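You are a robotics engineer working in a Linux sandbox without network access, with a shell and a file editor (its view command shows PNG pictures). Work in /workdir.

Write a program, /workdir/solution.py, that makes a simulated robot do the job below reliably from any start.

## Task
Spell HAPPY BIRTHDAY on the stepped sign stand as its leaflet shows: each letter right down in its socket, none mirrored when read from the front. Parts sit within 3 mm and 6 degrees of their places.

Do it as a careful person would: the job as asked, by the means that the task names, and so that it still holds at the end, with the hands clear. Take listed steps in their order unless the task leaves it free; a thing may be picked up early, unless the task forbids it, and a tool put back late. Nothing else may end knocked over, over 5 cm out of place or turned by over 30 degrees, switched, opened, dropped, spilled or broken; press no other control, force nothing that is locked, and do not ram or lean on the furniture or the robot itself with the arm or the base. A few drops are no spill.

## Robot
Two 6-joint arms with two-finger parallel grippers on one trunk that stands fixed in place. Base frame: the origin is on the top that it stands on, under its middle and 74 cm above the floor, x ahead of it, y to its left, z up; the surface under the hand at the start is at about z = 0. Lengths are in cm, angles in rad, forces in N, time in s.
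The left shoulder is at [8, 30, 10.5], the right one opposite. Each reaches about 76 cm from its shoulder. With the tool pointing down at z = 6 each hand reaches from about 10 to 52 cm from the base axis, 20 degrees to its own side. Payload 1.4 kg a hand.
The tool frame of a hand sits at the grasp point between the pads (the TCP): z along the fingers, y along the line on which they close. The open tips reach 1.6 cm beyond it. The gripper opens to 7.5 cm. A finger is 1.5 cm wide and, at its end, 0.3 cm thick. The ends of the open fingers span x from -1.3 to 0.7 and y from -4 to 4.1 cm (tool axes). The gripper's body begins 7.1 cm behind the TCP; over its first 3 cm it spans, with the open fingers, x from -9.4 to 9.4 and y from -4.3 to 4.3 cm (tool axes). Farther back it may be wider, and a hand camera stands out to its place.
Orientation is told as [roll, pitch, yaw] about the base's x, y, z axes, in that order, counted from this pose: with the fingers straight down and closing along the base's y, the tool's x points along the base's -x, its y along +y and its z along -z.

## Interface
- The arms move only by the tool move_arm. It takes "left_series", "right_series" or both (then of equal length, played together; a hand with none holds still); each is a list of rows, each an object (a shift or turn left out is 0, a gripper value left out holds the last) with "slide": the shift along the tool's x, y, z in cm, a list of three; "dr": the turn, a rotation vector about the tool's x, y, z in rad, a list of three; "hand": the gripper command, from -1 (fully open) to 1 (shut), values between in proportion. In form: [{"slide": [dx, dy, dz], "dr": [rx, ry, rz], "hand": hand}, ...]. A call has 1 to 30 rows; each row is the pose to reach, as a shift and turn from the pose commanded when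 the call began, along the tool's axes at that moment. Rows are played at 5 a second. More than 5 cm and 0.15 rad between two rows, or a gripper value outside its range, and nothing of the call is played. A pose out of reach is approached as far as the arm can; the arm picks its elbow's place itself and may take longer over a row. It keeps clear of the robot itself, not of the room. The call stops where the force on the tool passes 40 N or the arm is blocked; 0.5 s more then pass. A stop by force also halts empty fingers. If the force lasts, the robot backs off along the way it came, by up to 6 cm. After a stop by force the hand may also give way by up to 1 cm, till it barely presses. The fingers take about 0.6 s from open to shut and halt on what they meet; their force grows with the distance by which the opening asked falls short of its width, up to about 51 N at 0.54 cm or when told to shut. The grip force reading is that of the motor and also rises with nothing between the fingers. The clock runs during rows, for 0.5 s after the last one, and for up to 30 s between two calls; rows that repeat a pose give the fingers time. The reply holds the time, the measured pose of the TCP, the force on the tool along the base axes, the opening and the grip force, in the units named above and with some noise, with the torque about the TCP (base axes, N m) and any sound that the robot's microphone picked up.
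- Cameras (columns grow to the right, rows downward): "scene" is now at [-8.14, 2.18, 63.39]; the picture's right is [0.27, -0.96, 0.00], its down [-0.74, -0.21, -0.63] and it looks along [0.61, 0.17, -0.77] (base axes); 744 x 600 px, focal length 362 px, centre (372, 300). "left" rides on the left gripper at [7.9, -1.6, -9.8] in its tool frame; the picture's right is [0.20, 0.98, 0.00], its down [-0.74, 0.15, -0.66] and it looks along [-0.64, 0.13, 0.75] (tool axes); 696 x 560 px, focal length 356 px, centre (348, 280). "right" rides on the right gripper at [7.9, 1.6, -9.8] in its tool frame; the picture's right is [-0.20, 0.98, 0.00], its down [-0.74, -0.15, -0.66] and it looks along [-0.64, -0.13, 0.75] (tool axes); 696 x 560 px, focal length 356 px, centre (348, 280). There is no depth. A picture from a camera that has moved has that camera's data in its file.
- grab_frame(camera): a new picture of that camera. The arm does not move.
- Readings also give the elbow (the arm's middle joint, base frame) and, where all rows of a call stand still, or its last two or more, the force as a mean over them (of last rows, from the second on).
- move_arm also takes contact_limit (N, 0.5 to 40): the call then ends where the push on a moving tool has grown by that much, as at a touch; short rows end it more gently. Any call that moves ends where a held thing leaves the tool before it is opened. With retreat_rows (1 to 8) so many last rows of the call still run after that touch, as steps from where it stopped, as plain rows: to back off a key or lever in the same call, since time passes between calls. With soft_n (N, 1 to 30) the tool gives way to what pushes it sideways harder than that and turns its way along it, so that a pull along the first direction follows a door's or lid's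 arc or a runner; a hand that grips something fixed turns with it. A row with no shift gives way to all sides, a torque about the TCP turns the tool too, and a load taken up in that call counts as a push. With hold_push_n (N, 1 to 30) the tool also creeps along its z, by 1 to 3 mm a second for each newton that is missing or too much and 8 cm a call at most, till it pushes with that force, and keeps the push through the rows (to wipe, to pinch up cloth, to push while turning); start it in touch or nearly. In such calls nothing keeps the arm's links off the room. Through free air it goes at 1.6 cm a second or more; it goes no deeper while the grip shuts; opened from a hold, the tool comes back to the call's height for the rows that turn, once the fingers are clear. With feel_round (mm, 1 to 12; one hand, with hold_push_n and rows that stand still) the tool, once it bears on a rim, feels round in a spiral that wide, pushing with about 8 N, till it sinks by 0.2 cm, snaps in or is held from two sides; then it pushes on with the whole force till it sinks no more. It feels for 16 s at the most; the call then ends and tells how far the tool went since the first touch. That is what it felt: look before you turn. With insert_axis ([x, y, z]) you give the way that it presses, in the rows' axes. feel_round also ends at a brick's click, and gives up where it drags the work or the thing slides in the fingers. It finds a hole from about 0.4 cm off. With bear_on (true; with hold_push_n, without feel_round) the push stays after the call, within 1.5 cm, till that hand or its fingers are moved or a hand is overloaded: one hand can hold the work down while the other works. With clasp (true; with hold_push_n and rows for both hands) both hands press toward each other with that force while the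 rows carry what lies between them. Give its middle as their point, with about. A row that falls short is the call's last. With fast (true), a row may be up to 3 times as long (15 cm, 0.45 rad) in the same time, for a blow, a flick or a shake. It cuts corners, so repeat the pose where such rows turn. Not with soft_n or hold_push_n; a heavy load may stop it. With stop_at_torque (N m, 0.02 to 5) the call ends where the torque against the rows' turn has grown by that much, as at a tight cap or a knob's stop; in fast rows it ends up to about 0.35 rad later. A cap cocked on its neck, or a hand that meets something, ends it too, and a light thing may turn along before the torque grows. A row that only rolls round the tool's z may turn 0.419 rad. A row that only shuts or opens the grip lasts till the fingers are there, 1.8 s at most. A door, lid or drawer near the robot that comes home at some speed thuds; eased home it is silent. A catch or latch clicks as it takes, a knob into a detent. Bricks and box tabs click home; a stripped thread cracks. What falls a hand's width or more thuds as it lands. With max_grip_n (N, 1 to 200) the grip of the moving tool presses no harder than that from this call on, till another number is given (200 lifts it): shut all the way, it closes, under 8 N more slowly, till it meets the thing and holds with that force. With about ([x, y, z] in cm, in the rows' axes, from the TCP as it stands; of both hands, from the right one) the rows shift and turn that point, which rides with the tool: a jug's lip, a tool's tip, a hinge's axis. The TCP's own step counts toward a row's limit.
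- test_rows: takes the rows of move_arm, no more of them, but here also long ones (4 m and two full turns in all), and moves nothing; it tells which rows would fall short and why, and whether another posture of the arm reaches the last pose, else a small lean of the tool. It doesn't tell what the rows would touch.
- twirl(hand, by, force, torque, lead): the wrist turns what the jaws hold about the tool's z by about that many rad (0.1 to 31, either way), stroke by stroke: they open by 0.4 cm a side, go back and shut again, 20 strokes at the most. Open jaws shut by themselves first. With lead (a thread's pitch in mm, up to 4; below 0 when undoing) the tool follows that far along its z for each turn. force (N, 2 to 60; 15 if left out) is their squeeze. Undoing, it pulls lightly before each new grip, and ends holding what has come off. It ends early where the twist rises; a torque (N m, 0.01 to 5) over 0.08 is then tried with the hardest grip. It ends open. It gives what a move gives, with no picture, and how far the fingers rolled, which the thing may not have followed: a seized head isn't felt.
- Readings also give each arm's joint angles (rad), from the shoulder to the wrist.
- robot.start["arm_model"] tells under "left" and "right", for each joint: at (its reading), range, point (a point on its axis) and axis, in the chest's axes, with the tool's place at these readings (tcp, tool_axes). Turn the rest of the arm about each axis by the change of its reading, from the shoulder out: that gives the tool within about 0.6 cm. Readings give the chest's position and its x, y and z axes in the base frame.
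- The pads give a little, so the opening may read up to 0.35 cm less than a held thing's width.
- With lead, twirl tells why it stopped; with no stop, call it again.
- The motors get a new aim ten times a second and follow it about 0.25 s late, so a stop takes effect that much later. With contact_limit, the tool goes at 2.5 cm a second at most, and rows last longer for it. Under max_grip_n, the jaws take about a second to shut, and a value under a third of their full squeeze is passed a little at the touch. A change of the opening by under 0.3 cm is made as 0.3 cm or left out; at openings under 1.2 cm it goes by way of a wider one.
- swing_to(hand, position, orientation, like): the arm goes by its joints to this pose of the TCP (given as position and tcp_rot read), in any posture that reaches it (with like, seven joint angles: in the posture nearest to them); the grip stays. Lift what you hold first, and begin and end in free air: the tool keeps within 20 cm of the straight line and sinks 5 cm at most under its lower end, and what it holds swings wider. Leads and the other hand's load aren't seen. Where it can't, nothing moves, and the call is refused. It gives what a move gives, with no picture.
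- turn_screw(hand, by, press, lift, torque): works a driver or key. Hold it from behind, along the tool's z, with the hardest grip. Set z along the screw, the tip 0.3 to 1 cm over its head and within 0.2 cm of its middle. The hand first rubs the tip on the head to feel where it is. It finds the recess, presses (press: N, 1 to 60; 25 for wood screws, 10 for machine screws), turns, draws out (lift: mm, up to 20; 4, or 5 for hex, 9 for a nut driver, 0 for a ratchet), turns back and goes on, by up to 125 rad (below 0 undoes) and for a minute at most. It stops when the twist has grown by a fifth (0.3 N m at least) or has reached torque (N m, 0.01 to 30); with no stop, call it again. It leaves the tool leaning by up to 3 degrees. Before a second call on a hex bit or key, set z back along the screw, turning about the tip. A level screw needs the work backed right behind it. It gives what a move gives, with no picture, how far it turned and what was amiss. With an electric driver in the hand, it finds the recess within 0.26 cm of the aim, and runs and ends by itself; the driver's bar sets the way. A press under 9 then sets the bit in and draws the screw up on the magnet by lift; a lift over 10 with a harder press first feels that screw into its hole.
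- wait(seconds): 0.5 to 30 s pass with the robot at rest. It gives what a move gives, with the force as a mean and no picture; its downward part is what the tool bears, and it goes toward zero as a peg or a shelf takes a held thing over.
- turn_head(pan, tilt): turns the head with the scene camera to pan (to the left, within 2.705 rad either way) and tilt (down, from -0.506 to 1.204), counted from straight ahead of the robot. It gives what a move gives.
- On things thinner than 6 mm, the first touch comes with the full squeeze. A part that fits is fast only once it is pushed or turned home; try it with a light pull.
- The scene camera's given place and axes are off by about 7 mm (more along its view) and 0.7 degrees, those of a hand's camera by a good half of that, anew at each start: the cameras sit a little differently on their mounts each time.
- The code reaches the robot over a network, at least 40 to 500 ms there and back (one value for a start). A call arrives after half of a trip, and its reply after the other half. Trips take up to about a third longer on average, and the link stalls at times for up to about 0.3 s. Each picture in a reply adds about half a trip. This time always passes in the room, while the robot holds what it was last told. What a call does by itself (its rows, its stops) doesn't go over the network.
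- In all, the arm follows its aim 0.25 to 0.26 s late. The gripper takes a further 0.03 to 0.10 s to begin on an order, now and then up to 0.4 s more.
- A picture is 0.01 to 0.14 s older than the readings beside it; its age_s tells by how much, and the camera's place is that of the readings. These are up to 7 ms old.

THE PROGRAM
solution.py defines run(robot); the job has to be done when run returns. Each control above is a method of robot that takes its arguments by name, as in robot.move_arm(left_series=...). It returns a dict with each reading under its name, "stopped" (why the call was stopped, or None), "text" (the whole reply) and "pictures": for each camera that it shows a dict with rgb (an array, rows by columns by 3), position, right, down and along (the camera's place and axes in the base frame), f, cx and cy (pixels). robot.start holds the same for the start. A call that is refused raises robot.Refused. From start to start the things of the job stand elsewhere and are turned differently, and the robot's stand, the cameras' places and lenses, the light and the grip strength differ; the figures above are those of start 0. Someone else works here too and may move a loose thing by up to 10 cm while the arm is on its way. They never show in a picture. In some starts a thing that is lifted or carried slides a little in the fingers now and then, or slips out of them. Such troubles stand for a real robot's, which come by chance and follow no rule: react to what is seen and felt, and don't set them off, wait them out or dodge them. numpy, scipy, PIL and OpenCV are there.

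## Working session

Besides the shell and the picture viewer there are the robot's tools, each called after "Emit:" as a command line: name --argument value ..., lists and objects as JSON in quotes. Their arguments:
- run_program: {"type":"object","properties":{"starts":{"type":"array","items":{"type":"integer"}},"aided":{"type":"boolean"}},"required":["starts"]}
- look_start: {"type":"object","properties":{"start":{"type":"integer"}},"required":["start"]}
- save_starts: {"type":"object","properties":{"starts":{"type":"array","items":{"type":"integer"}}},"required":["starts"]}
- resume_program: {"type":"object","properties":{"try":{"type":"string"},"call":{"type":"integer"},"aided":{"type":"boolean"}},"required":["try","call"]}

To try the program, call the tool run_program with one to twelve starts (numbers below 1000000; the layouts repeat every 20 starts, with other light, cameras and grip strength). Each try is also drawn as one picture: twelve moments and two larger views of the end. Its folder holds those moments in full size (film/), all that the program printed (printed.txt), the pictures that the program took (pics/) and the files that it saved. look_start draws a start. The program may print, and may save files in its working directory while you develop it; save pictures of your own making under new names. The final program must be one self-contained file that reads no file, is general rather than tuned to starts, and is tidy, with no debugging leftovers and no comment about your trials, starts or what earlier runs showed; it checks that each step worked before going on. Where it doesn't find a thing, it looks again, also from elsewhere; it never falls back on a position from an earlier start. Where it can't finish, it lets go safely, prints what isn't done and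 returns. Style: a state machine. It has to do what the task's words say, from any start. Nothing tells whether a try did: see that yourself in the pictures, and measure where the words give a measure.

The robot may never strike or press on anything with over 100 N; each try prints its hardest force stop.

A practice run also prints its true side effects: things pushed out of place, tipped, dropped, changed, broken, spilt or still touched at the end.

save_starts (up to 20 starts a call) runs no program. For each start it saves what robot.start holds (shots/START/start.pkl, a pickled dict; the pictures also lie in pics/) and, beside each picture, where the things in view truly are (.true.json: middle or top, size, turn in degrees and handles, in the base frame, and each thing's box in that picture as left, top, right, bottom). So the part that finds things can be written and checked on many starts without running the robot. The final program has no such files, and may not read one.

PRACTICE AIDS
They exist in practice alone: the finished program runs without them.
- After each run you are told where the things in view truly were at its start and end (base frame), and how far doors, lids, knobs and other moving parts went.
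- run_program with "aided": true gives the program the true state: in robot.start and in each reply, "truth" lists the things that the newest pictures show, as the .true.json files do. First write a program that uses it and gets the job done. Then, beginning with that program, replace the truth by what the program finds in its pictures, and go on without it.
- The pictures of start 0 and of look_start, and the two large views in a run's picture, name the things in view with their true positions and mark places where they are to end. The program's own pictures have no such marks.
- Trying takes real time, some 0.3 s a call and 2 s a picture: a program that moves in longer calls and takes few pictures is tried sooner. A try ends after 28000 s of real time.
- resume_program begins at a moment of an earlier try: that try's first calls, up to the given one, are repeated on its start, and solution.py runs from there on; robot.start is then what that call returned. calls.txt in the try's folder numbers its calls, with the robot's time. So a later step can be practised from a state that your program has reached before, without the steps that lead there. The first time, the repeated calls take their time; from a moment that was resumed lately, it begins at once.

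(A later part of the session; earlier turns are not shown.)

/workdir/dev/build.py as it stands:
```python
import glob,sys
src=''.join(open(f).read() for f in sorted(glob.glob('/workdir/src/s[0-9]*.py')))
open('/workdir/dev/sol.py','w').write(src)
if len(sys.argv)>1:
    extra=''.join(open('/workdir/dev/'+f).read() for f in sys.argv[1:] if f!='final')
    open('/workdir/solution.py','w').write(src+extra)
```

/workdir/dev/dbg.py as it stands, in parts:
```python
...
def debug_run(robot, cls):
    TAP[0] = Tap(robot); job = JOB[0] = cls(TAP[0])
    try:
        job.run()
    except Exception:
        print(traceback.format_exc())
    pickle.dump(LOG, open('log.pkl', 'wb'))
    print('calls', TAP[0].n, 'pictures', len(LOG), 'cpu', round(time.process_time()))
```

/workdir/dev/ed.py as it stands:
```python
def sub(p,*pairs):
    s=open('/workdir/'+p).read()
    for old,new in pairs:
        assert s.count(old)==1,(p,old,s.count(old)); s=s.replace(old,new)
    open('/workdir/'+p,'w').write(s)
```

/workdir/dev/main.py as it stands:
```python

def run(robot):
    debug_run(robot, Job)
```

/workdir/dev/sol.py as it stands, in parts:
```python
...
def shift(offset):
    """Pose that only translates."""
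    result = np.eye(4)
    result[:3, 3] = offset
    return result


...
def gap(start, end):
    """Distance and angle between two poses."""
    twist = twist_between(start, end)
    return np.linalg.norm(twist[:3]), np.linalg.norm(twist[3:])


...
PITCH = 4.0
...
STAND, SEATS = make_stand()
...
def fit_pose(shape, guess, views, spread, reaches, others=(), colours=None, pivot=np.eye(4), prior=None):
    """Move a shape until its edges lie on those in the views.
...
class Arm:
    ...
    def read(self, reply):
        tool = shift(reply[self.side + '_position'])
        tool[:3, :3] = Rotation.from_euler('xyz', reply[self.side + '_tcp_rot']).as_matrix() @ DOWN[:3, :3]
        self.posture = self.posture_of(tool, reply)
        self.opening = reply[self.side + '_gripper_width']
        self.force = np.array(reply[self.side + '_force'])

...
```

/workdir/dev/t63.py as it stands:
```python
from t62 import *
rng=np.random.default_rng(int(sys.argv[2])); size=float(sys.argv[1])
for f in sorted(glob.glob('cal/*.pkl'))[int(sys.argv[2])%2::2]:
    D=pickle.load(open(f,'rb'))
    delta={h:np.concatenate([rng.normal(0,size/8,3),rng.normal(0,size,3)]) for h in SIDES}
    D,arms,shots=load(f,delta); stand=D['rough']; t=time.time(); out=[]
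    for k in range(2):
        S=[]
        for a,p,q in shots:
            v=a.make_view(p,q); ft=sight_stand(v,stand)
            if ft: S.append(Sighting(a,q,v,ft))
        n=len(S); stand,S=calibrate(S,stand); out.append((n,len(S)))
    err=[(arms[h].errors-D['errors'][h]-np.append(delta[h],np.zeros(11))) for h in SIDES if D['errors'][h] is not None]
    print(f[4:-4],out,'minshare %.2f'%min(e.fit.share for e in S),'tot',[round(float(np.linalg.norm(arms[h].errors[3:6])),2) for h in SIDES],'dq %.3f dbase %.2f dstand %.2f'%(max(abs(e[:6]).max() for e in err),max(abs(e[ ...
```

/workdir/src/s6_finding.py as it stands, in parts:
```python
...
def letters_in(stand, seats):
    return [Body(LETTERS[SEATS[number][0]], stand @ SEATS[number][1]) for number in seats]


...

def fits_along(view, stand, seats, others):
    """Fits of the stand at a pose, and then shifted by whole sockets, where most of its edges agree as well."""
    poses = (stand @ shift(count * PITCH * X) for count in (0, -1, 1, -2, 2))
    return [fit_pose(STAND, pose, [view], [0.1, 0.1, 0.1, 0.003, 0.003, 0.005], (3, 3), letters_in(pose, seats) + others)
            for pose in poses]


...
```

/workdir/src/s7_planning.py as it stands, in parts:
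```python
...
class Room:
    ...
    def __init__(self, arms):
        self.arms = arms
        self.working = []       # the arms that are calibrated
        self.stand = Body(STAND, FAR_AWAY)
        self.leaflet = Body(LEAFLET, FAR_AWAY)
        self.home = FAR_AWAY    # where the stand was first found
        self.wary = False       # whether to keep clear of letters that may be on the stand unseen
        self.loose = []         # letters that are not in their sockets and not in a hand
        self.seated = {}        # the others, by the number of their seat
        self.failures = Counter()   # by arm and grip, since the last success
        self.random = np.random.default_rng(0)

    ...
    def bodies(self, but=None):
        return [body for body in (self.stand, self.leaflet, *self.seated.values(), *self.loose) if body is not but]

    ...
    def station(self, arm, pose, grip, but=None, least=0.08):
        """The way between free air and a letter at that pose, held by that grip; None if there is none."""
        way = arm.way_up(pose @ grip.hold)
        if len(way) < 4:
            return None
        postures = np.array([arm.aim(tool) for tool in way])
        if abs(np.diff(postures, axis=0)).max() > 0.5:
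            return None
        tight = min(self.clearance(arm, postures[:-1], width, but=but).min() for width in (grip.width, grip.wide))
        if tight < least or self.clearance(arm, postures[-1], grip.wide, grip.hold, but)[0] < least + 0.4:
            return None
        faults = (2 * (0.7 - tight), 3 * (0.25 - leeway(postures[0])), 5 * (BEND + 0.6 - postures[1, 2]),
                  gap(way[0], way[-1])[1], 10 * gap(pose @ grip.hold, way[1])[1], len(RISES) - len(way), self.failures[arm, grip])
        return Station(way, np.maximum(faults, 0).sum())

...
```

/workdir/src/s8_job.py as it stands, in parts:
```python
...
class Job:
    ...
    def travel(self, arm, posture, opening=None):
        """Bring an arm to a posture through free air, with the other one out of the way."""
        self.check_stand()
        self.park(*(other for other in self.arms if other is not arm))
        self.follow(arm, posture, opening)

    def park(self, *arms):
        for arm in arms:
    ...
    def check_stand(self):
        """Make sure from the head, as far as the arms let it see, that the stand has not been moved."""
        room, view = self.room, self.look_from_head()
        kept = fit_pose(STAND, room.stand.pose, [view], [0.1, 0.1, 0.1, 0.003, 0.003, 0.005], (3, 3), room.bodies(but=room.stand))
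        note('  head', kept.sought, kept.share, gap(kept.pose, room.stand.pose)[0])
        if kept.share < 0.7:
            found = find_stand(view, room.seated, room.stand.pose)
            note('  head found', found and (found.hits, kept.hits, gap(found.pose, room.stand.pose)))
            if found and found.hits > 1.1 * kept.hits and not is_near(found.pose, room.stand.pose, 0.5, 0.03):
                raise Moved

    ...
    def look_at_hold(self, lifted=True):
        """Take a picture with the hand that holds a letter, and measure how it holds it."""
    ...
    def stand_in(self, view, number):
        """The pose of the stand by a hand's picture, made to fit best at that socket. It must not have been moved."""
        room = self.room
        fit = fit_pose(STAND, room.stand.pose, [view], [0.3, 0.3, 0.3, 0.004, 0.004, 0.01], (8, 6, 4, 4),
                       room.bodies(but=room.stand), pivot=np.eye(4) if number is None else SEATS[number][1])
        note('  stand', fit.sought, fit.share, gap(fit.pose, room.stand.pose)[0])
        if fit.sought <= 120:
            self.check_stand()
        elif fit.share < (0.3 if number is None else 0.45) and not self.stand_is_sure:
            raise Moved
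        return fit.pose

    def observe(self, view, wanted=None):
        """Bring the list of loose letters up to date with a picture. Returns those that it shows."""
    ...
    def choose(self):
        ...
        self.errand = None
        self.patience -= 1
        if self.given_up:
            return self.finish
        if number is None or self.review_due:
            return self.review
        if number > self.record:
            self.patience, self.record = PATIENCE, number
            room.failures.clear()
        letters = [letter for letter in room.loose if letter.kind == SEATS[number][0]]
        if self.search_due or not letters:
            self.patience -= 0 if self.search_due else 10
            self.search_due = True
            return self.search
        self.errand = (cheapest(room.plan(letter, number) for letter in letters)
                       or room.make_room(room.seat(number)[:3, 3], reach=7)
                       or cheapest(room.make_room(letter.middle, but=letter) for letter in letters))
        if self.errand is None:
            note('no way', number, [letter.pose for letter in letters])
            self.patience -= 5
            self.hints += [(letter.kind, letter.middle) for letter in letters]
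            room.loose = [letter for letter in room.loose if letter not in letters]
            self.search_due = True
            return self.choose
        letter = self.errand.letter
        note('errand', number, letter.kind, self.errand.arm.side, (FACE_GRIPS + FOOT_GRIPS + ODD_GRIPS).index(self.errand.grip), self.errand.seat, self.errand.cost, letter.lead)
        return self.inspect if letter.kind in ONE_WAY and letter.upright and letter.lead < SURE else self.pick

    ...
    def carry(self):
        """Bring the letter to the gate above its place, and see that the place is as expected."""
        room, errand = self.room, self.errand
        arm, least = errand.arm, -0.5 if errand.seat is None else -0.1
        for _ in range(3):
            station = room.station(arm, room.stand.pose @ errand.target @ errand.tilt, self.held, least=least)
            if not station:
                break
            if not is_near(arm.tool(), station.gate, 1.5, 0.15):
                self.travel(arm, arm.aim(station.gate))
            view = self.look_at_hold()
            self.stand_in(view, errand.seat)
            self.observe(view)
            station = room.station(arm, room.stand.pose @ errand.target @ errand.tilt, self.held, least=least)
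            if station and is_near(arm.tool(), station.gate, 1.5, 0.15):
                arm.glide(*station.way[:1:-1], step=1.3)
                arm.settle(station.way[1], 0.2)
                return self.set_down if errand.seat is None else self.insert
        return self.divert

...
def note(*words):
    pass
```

```bash
cd /workdir/dev; python - <<'EOF'
from ed import sub
sub('src/s6_finding.py',
("""def fits_along(view, stand, seats, others):
    \"\"\"Fits of the stand at a pose, and then shifted by whole sockets, where most of its edges agree as well.\"\"\"
    poses = (stand @ shift(count * PITCH * X) for count in (0, -1, 1, -2, 2))
    return [fit_pose(STAND, pose, [view], [0.1, 0.1, 0.1, 0.003, 0.003, 0.005], (3, 3), letters_in(pose, seats) + others)
            for pose in poses]
""","""def confirm_stand(view, stand, seats, others):
    \"\"\"How the stand fits at a pose; None if it fits better when shifted by whole sockets, which look alike.\"\"\"
    kept, *shifted = (fit_pose(STAND, pose, [view], [0.1, 0.1, 0.1, 0.003, 0.003, 0.005], (3, 3),
                               letters_in(pose, seats) + others)
                      for pose in (stand @ shift(count * PITCH * X) for count in (0, -1, 1, -2, 2)))
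    note('  confirm', kept.sought, kept.hits, max(fit.hits for fit in shifted))
    return kept if max(fit.hits for fit in shifted) < 1.08 * kept.hits + 12 else None
"""))
sub('src/s8_job.py',
("""        kept = fit_pose(STAND, room.stand.pose, [view], [0.1, 0.1, 0.1, 0.003, 0.003, 0.005], (3, 3), room.bodies(but=room.stand))
        note('  head', kept.sought, kept.share, gap(kept.pose, room.stand.pose)[0])
""","""        kept = confirm_stand(view, room.stand.pose, room.seated, room.loose)
        if kept is None:
            raise Moved
        note('  head', kept.sought, kept.share, gap(kept.pose, room.stand.pose)[0])
"""),
("""        if fit.sought <= 120:
            self.check_stand()
        elif fit.share < (0.3 if number is None else 0.45) and not self.stand_is_sure:
            raise Moved
        return fit.pose
""","""        if fit.sought <= 120:
            self.check_stand()
        elif not self.stand_is_sure:
            if fit.share < (0.3 if number is None else 0.45) or not confirm_stand(view, fit.pose, room.seated, room.loose):
                raise Moved
        return fit.pose
"""),
("""            view = self.look_at_hold()
            self.stand_in(view, errand.seat)
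            self.observe(view)
""","""            self.check_stand()
            view = self.look_at_hold()
            self.stand_in(view, errand.seat)
            self.observe(view)
"""),
("""            room.failures.clear()
""","""            room.failures.clear()
            room.slack = 0.0
"""),
("""            self.patience -= 5
""","""            self.patience -= 5
            room.slack = min(room.slack + 0.25, 0.5)
"""))
sub('src/s7_planning.py',
("""        self.loose = []  ""","""        self.slack = 0.0        # by how much the hands may come closer to things, where there is no other way
        self.loose = []  """),
("""        if tight < least or self""","""        least = min(least, 0.08 - self.slack) if least < 0.1 else least
        if tight < least or self"""))
sub('dev/dbg.py',("'cpu', round(time.process_time()))","'cpu', round(time.process_time()), 'MB', __import__('resource').getrusage(0).ru_maxrss // 1024, __import__('resource').getrlimit(9))"))
EOF
python build.py; /usr/bin/time -v python t63.py 0.1 58 2>&1 | head -3; sed -i 's/\[int(sys.argv\[2\])%2::2\]/[int(sys.argv[2])%2::int(sys.argv[3])]/' t63.py; python - <<'EOF'
import sys,resource; sys.argv=['x','0.1','1','20']; exec(open('t63.py').read()); print(resource.getrusage(0).ru_maxrss//1024)
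EOF
```

```text
bash: line 273: /usr/bin/time: No such file or directory
017_start102 [(15, 15), (16, 16)] minshare 0.80 tot [0.13, 0.1] dq 0.006 dbase 0.15 dstand 0.23 10s
019_start204 [(14, 14), (16, 16)] minshare 0.88 tot [0.1, 0.12] dq 0.003 dbase 0.06 dstand 0.02 10s
028_start10 [(13, 13), (16, 16)] minshare 0.87 tot [0.08, 0.27] dq 0.029 dbase 0.85 dstand 0.95 10s
333
```

```bash
cd /workdir/dev; python build.py dbg.py main.py
```

```text
(no output)
```

Emit:
run_program --starts '[305,310,313,314,315,319]'

```text
start 305: the program ran to its end; ended at 1135 s after 542 calls; force stops 0; side effects: none; picture: runs/031_start305/film.png
truly, at the start (base frame, cm): birthday sign stand middle [35.3, 16.1, 3.4], turned -88.0 degrees; capital h sign letter middle [25.1, 6.5, 2.5], turned -81.0 degrees; capital p sign letter middle [42.9, -4.2, 2.5], turned -152.0 degrees; capital p sign letter middle [43.5, 37.3, 2.5], turned -69.0 degrees; capital y sign letter middle [24.3, 28.4, 2.5], turned 116.0 degrees; capital b sign letter middle [36.0, -4.0, 2.5], turned -4.0 degrees; capital i sign letter middle [32.9, 36.5, 2.5], turned 121.0 degrees; capital r sign letter middle [23.9, 16.9, 2.5], turned -48.0 degrees; capital t sign letter middle [19.3, 8.0, 2.5], turned -95.0 degrees; capital h sign letter middle [23.0, -2.8, 2.5], turned 179.0 degrees; capital d sign letter middle [23.1, 35.2, 2.5], turned 134.0 degrees; capital a sign letter middle [24.2, -11.5, 2.5], turned 145.0 degrees; capital y sign letter middle [36.6, 47.3, 2.5], turned -48.0 degrees; screen panel middle [42.0, -27.0, 2.0], turned -90.0 degrees; eraser bar middle [33.0, -27.0, 2.8], turned 0.0 degrees; parts rest middle [35.0, -27.0, 1.0], turned -90.0 degrees
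truly, at the end (base frame, cm): birthday sign stand middle [35.3, 16.1, 3.4], turned -88.0 degrees; capital h sign letter middle [38.3, 24.2, 8.5], turned -88.0 degrees; capital a sign letter middle [33.1, 6.1, 3.9], turned 92.0 degrees; capital p sign letter middle [38.7, 12.3, 8.5], turned -88.0 degrees; capital p sign letter middle [38.6, 16.3, 8.5], turned -87.0 degrees; capital y sign letter middle [38.9, 8.2, 8.5], turned 92.0 degrees; capital b sign letter middle [32.3, 30.0, 3.9], turned -88.0 degrees; capital i sign letter middle [32.4, 26.0, 3.9], turned 92.0 degrees; capital r sign letter middle [32.6, 22.0, 3.9], turned -87.0 degrees; capital t sign letter middle [32.7, 18.0, 3.9], turned -88.0 degrees; capital h sign letter middle [32.9, 14.0, 3.9], turned 93.0 degrees; capital d sign letter middle [33.0, 10.1, 3.9], turned -88.0 degrees; capital a sign letter middle [38.5, 20.2, 8.5], turned 92.0 degrees; capital y sign letter middle [33.3, 2.1, 3.9], turned -87.0 degrees; drawing board case middle [30.7, -49.0, 1.0], turned -90.0 degrees
HAPPY BIRTHDAY stands on the sign.
calls 542 pictures 90 cpu 95 MB 449 (-1, -1)

start 310: the program ran to its end; ended at 946 s after 546 calls; force stops 0; side effects: none; picture: runs/031_start310/film.png
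truly, at the start (base frame, cm): birthday sign stand middle [38.1, 9.1, 3.4], turned -86.0 degrees; capital h sign letter middle [20.5, -2.3, 2.5], turned -113.0 degrees; capital a sign letter middle [25.6, 39.1, 2.5], turned 116.0 degrees; capital p sign letter middle [45.3, -14.2, 2.5], turned -144.0 degrees; capital p sign letter middle [37.8, 31.2, 2.5], turned -41.0 degrees; capital y sign letter middle [17.5, 4.0, 2.5], turned 2.0 degrees; capital b sign letter middle [21.6, -8.4, 2.5], turned -76.0 degrees; capital i sign letter middle [28.8, 31.3, 2.5], turned -54.0 degrees; capital r sign letter middle [26.7, 5.7, 2.5], turned -13.0 degrees; capital t sign letter middle [21.1, 9.0, 2.5], turned -161.0 degrees; capital h sign letter middle [35.0, -21.8, 2.5], turned 24.0 degrees; capital d sign letter middle [28.5, 19.3, 2.5], turned 89.0 degrees; capital a sign letter middle [28.5, -21.9, 2.5], turned 151.0 degrees; capital y sign letter middle [39.7, 38.8, 2.5], turned -100.0 degrees; screen panel middle [42.0, -37.0, 2.0], turned -90.0 degrees; eraser bar middle [33.0, -37.0, 2.8], turned 0.0 degrees
truly, at the end (base frame, cm): birthday sign stand middle [38.1, 9.1, 3.4], turned -86.0 degrees; capital h sign letter middle [40.9, 17.3, 8.5], turned -86.0 degrees; capital a sign letter middle [41.1, 13.4, 8.5], turned -86.0 degrees; capital p sign letter middle [41.7, 5.3, 8.5], turned -86.0 degrees; capital p sign letter middle [41.4, 9.3, 8.5], turned -86.0 degrees; capital y sign letter middle [42.0, 1.4, 8.5], turned 94.0 degrees; capital b sign letter middle [34.7, 22.9, 3.9], turned -87.0 degrees; capital i sign letter middle [34.9, 19.0, 3.9], turned -86.0 degrees; capital r sign letter middle [35.2, 14.9, 3.9], turned -85.0 degrees; capital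 t sign letter middle [35.5, 11.0, 3.9], turned 94.0 degrees; capital h sign letter middle [35.8, 7.0, 3.9], turned 94.0 degrees; capital d sign letter middle [36.0, 3.0, 3.9], turned -86.0 degrees; capital a sign letter middle [36.3, -1.0, 3.9], turned -86.0 degrees; capital y sign letter middle [36.6, -5.0, 3.9], turned 94.0 degrees; drawing stylus middle [25.9, -37.0, 2.1], turned -90.0 degrees
HAPPY BIRTHDAY stands on the sign.
calls 546 pictures 87 cpu 88 MB 450 (-1, -1)

start 313: the program ran to its end; ended at 1076 s after 677 calls; force stops 0; side effects: none; picture: runs/031_start313/film.png
truly, at the start (base frame, cm): birthday sign stand middle [45.4, 4.0, 3.4], turned -94.0 degrees; capital h sign letter middle [35.2, -1.8, 2.5], turned -80.0 degrees; capital a sign letter middle [32.5, 38.3, 2.5], turned 78.0 degrees; capital p sign letter middle [55.8, -18.4, 2.5], turned -154.0 degrees; capital p sign letter middle [34.3, 23.9, 2.5], turned -129.0 degrees; capital y sign letter middle [31.9, 18.9, 2.5], turned 6.0 degrees; capital b sign letter middle [42.6, -17.3, 2.5], turned -174.0 degrees; capital i sign letter middle [39.4, 32.1, 2.5], turned 122.0 degrees; capital r sign letter middle [32.3, 8.8, 2.5], turned -49.0 degrees; capital t sign letter middle [26.1, 1.6, 2.5], turned 142.0 degrees; capital h sign letter middle [45.4, -26.4, 2.5], turned -117.0 degrees; capital d sign letter middle [32.9, 29.4, 2.5], turned -46.0 degrees; capital a sign letter middle [24.8, -8.4, 2.5], turned -178.0 degrees; capital y sign letter middle [38.1, 41.2, 2.5], turned -96.0 degrees; eraser bar middle [38.0, -37.0, 2.8], turned 0.0 degrees; parts rest middle [40.0, -37.0, 1.0], turned -90.0 degrees
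truly, at the end (base frame, cm): birthday sign stand middle [45.4, 4.0, 3.4], turned -94.0 degrees; capital h sign letter middle [49.3, 11.7, 8.5], turned -94.0 degrees; capital a sign letter middle [42.2, -5.8, 3.9], turned -94.0 degrees; capital p sign letter middle [48.4, -0.2, 8.5], turned -94.0 degrees; capital p sign letter middle [48.7, 3.8, 8.5], turned -94.0 degrees; capital y sign letter middle [48.1, -4.2, 8.5], turned 86.0 degrees; capital b sign letter middle [44.0, 18.2, 3.9], turned -94.0 degrees; capital i sign letter middle [43.7, 14.2, 3.9], turned -95.0 degrees; capital r sign letter middle [43.4, 10.2, 3.9], turned -94.0 degrees; capital t sign letter middle [43.0, 6.2, 3.9], turned 86.0 degrees; capital h sign letter middle [42.8, 2.3, 3.9], turned -95.0 degrees; capital d sign letter middle [42.5, -1.7, 3.9], turned -94.0 degrees; capital a sign letter middle [49.0, 7.8, 8.5], turned 86.0 degrees; capital y sign letter middle [41.8, -9.7, 3.9], turned 85.0 degrees
HAPPY BIRTHDAY stands on the sign.
calls 677 pictures 109 cpu 101 MB 448 (-1, -1)

start 314: the program ran to its end; ended at 1012 s after 544 calls; force stops 0; side effects: none; picture: runs/031_start314/film.png
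truly, at the start (base frame, cm): birthday sign stand middle [37.8, 18.3, 3.4], turned -87.0 degrees; capital h sign letter middle [23.9, 0.4, 2.5], turned -75.0 degrees; capital a sign letter middle [29.0, 48.1, 2.5], turned 86.0 degrees; capital p sign letter middle [40.0, -6.6, 2.5], turned -101.0 degrees; capital p sign letter middle [44.1, 40.5, 2.5], turned -72.0 degrees; capital y sign letter middle [24.0, 27.9, 2.5], turned -149.0 degrees; capital b sign letter middle [31.6, -6.9, 2.5], turned -75.0 degrees; capital i sign letter middle [31.4, 41.1, 2.5], turned 96.0 degrees; capital r sign letter middle [26.1, 15.8, 2.5], turned -163.0 degrees; capital t sign letter middle [21.9, 6.7, 2.5], turned -144.0 degrees; capital h sign letter middle [32.2, -15.2, 2.5], turned -58.0 degrees; capital d sign letter middle [20.1, 36.6, 2.5], turned 119.0 degrees; capital a sign letter middle [24.0, -14.0, 2.5], turned -29.0 degrees; capital y sign letter middle [37.7, 45.1, 2.5], turned -59.0 degrees; screen panel middle [42.0, -27.0, 2.0], turned -90.0 degrees; eraser bar middle [33.0, -27.0, 2.8], turned 0.0 degrees
truly, at the end (base frame, cm): birthday sign stand middle [37.8, 18.3, 3.4], turned -87.0 degrees; capital h sign letter middle [40.7, 26.5, 8.5], turned -87.0 degrees; capital a sign letter middle [40.8, 22.5, 8.5], turned -87.0 degrees; capital p sign letter middle [41.2, 14.5, 8.5], turned -87.0 degrees; capital p sign letter middle [41.1, 18.5, 8.5], turned -87.0 degrees; capital y sign letter middle [41.4, 10.5, 8.5], turned 93.0 degrees; capital b sign letter middle [34.6, 32.2, 3.9], turned -87.0 degrees; capital i sign letter middle [34.8, 28.2, 3.9], turned 94.0 degrees; capital r sign letter middle [35.0, 24.2, 3.9], turned -87.0 degrees; capital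 t sign letter middle [35.2, 20.2, 3.9], turned 93.0 degrees; capital h sign letter middle [35.4, 16.2, 3.9], turned -87.0 degrees; capital d sign letter middle [35.5, 12.2, 3.9], turned -87.0 degrees; capital a sign letter middle [35.7, 8.2, 3.9], turned 92.0 degrees; capital y sign letter middle [35.9, 4.2, 3.9], turned 92.0 degrees
HAPPY BIRTHDAY stands on the sign.
calls 544 pictures 86 cpu 89 MB 452 (-1, -1)

start 315: the program ran to its end; ended at 1073 s after 598 calls; force stops 0; side effects: none; picture: runs/031_start315/film.png
truly, at the start (base frame, cm): birthday sign stand middle [41.0, 8.4, 3.4], turned -92.0 degrees; capital h sign letter middle [29.0, -9.2, 2.5], turned -104.0 degrees; capital a sign letter middle [19.1, 26.1, 2.5], turned 48.0 degrees; capital p sign letter middle [41.7, -11.8, 2.5], turned 173.0 degrees; capital p sign letter middle [41.6, 33.2, 2.5], turned 130.0 degrees; capital y sign letter middle [24.4, 13.1, 2.5], turned -9.0 degrees; capital b sign letter middle [34.4, -17.1, 2.5], turned -20.0 degrees; capital i sign letter middle [32.7, 32.9, 2.5], turned 129.0 degrees; capital r sign letter middle [31.4, 0.8, 2.5], turned -103.0 degrees; capital t sign letter middle [19.9, 3.9, 2.5], turned -104.0 degrees; capital h sign letter middle [44.3, -23.9, 2.5], turned -113.0 degrees; capital d sign letter middle [29.4, 23.5, 2.5], turned 38.0 degrees; capital a sign letter middle [24.2, -8.0, 2.5], turned -94.0 degrees; capital y sign letter middle [42.4, 38.9, 2.5], turned 56.0 degrees; screen panel middle [42.0, -37.0, 2.0], turned -90.0 degrees; eraser bar middle [33.0, -37.0, 2.8], turned 0.0 degrees
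truly, at the end (base frame, cm): birthday sign stand middle [41.0, 8.4, 3.4], turned -92.0 degrees; capital h sign letter middle [44.6, 16.2, 8.5], turned -92.0 degrees; capital a sign letter middle [38.1, -1.5, 3.9], turned -92.0 degrees; capital p sign letter middle [44.3, 8.3, 8.5], turned -92.0 degrees; capital p sign letter middle [44.1, 4.2, 8.5], turned -92.0 degrees; capital y sign letter middle [43.9, 0.3, 8.5], turned 87.0 degrees; capital b sign letter middle [39.0, 22.5, 3.9], turned -91.0 degrees; capital i sign letter middle [38.9, 18.5, 3.9], turned -92.0 degrees; capital r sign letter middle [38.7, 14.5, 3.9], turned -92.0 degrees; capital t sign letter middle [38.6, 10.5, 3.9], turned -92.0 degrees; capital h sign letter middle [38.4, 6.5, 3.9], turned -93.0 degrees; capital d sign letter middle [38.2, 2.5, 3.9], turned -92.0 degrees; capital a sign letter middle [44.4, 12.3, 8.5], turned -92.0 degrees; capital y sign letter middle [37.9, -5.5, 3.9], turned -92.0 degrees
HAPPY BIRTHDAY stands on the sign.
calls 598 pictures 91 cpu 93 MB 455 (-1, -1)

start 319: the program ran to its end; ended at 960 s after 599 calls; force stops 0; side effects: none; picture: runs/031_start319/film.png
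truly, at the start (base frame, cm): birthday sign stand middle [43.5, 23.2, 3.4], turned -94.0 degrees; capital h sign letter middle [32.8, 1.5, 2.5], turned -44.0 degrees; capital a sign letter middle [31.0, 45.6, 2.5], turned -66.0 degrees; capital p sign letter middle [41.9, -6.2, 2.5], turned -159.0 degrees; capital p sign letter middle [49.7, 44.7, 2.5], turned -49.0 degrees; capital y sign letter middle [30.0, 30.8, 2.5], turned 17.0 degrees; capital b sign letter middle [42.7, -0.8, 2.5], turned -133.0 degrees; capital i sign letter middle [42.5, 45.8, 2.5], turned 83.0 degrees; capital r sign letter middle [27.0, 19.9, 2.5], turned -60.0 degrees; capital t sign letter middle [24.5, 14.5, 2.5], turned -112.0 degrees; capital h sign letter middle [41.4, -11.0, 2.5], turned -81.0 degrees; capital d sign letter middle [23.8, 39.4, 2.5], turned -55.0 degrees; capital a sign letter middle [31.6, 6.9, 2.5], turned 148.0 degrees; capital y sign letter middle [45.4, 52.3, 2.5], turned -83.0 degrees; eraser bar middle [38.0, -22.0, 2.8], turned 0.0 degrees; parts rest middle [40.0, -22.0, 1.0], turned -90.0 degrees
truly, at the end (base frame, cm): birthday sign stand middle [43.5, 23.2, 3.4], turned -94.0 degrees; capital h sign letter middle [47.3, 31.0, 8.5], turned 87.0 degrees; capital a sign letter middle [47.0, 27.0, 8.5], turned 86.0 degrees; capital p sign letter middle [46.5, 19.0, 8.5], turned -93.0 degrees; capital p sign letter middle [46.7, 23.0, 8.5], turned -94.0 degrees; capital y sign letter middle [40.1, 9.4, 3.9], turned -93.0 degrees; capital b sign letter middle [41.9, 37.4, 3.9], turned -94.0 degrees; capital i sign letter middle [41.6, 33.3, 3.9], turned 86.0 degrees; capital r sign letter middle [41.4, 29.4, 3.9], turned -94.0 degrees; capital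 t sign letter middle [41.1, 25.4, 3.9], turned -94.0 degrees; capital h sign letter middle [40.8, 21.4, 3.9], turned 86.0 degrees; capital d sign letter middle [40.6, 17.4, 3.9], turned -93.0 degrees; capital a sign letter middle [40.4, 13.4, 3.9], turned -94.0 degrees; capital y sign letter middle [46.2, 15.0, 8.5], turned 86.0 degrees
HAPPY BIRTHDAY stands on the sign.
calls 599 pictures 93 cpu 100 MB 455 (-1, -1)
```

```bash
cd /workdir; ls; ls runs | tail -20; wc -l src/*; cat dev/build.py; cat dev/dbg.py dev/main.py
```

```text
dev
pics
runs
shots
solution.py
src
src_019
src_029
start0
view
029_start307
029_start308
029_start309
030_start305
030_start310
030_start311
030_start312
030_start313
030_start314
030_start315
030_start316
030_start317
030_start318
030_start319
031_start305
031_start310
031_start313
031_start314
031_start315
031_start319
   105 src/s1_geometry.py
   246 src/s2_shapes.py
   160 src/s3_vision.py
   135 src/s4_kinematics.py
   276 src/s5_arm.py
   335 src/s6_finding.py
   303 src/s7_planning.py
   567 src/s8_job.py
  2127 total
import glob,sys
src=''.join(open(f).read() for f in sorted(glob.glob('/workdir/src/s[0-9]*.py')))
open('/workdir/dev/sol.py','w').write(src)
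if len(sys.argv)>1:
    extra=''.join(open('/workdir/dev/'+f).read() for f in sys.argv[1:] if f!='final')
    open('/workdir/solution.py','w').write(src+extra)

import pickle, time, traceback
np.set_printoptions(precision=3, suppress=True, linewidth=200)
LOG = []
class Tap:
    def __init__(s, robot):
        s.r = robot; s.start = robot.start; s.Refused = robot.Refused; s.n = 0; s.truth = None; s.last = robot.start
    def __getattr__(s, name):
        f = getattr(s.r, name)
        def g(**kw):
            r = f(**kw); s.n += 1
            if r.get('truth'): s.truth = r['truth']
            if name != 'grab_frame': s.last = r
            if r['stopped'] and 'it sank' not in r['stopped'] or any('out of reach' in k for k in r) or 'sound' in r['text'] or 'thud' in r['text']: note('STOP', name, r['stopped'], [x for x in r['text'].split('\n') if 'sound' in x or 'thud' in x], [(k, r[k]) for k in r if 'out of reach' in k])
            return r
        return g
TAP = [None]; NOTES = open('notes.txt', 'w')
def note(*words):
    print('[%d]' % TAP[0].n, *[round(float(w), 3) if isinstance(w, (float, np.floating)) else w for w in words], file=NOTES, flush=True)
def SEEN(job, seat):
    arm = job.errand.arm; view = arm.look(); hold = find_hold(view, job.errand.letter, arm.tool(), job.held.hold, job.room.bodies(), True)
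    view.screens.append(Letter(job.errand.letter.shape, arm.tool() @ inverse(hold)))
    note('  seen', twist_between(job.stand_in(view, job.errand.seat) @ job.errand.target, arm.tool() @ inverse(hold)), arm.force)
_make = Arm.shoot
def make_view(self):
    v = _make(self); job = JOB[0]; picture = v[0]
    LOG.append(dict(n=TAP[0].n, side=self.side, pic={k: (cv2.imencode('.png', x, [cv2.IMWRITE_PNG_COMPRESSION, 1])[1] if k == 'rgb' else x) for k, x in picture.items()}, grey=self.grey, errors=self.errors, posture=self.posture, opening=self.opening,
                    stand=job.room.stand.pose, leaflet=job.room.leaflet.pose, seated=list(job.room.seated), loose=[(l.kind, l.pose) for l in job.room.loose], hold=job.held and job.held.hold, state=STATE[0] or state_name(),
                    errand=job.errand and (job.errand.letter.kind, job.errand.arm.side, job.errand.grip.hold, job.errand.target, job.errand.seat, job.errand.letter.pose), truth=TAP[0].truth))
    return v
Arm.shoot = make_view
def state_name():
    import sys
    f = sys._getframe(); names = []
    while f: names.append(f.f_code.co_name); f = f.f_back
    return names[names.index('run') - 1]
JOB = [None]; STATE = ['']
def debug_run(robot, cls):
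    TAP[0] = Tap(robot); job = JOB[0] = cls(TAP[0])
    try:
        job.run()
    except Exception:
        print(traceback.format_exc())
    pickle.dump(LOG, open('log.pkl', 'wb'))
    print('calls', TAP[0].n, 'pictures', len(LOG), 'cpu', round(time.process_time()), 'MB', __import__('resource').getrusage(0).ru_maxrss // 1024, __import__('resource').getrlimit(9))

def run(robot):
    debug_run(robot, Job)
```

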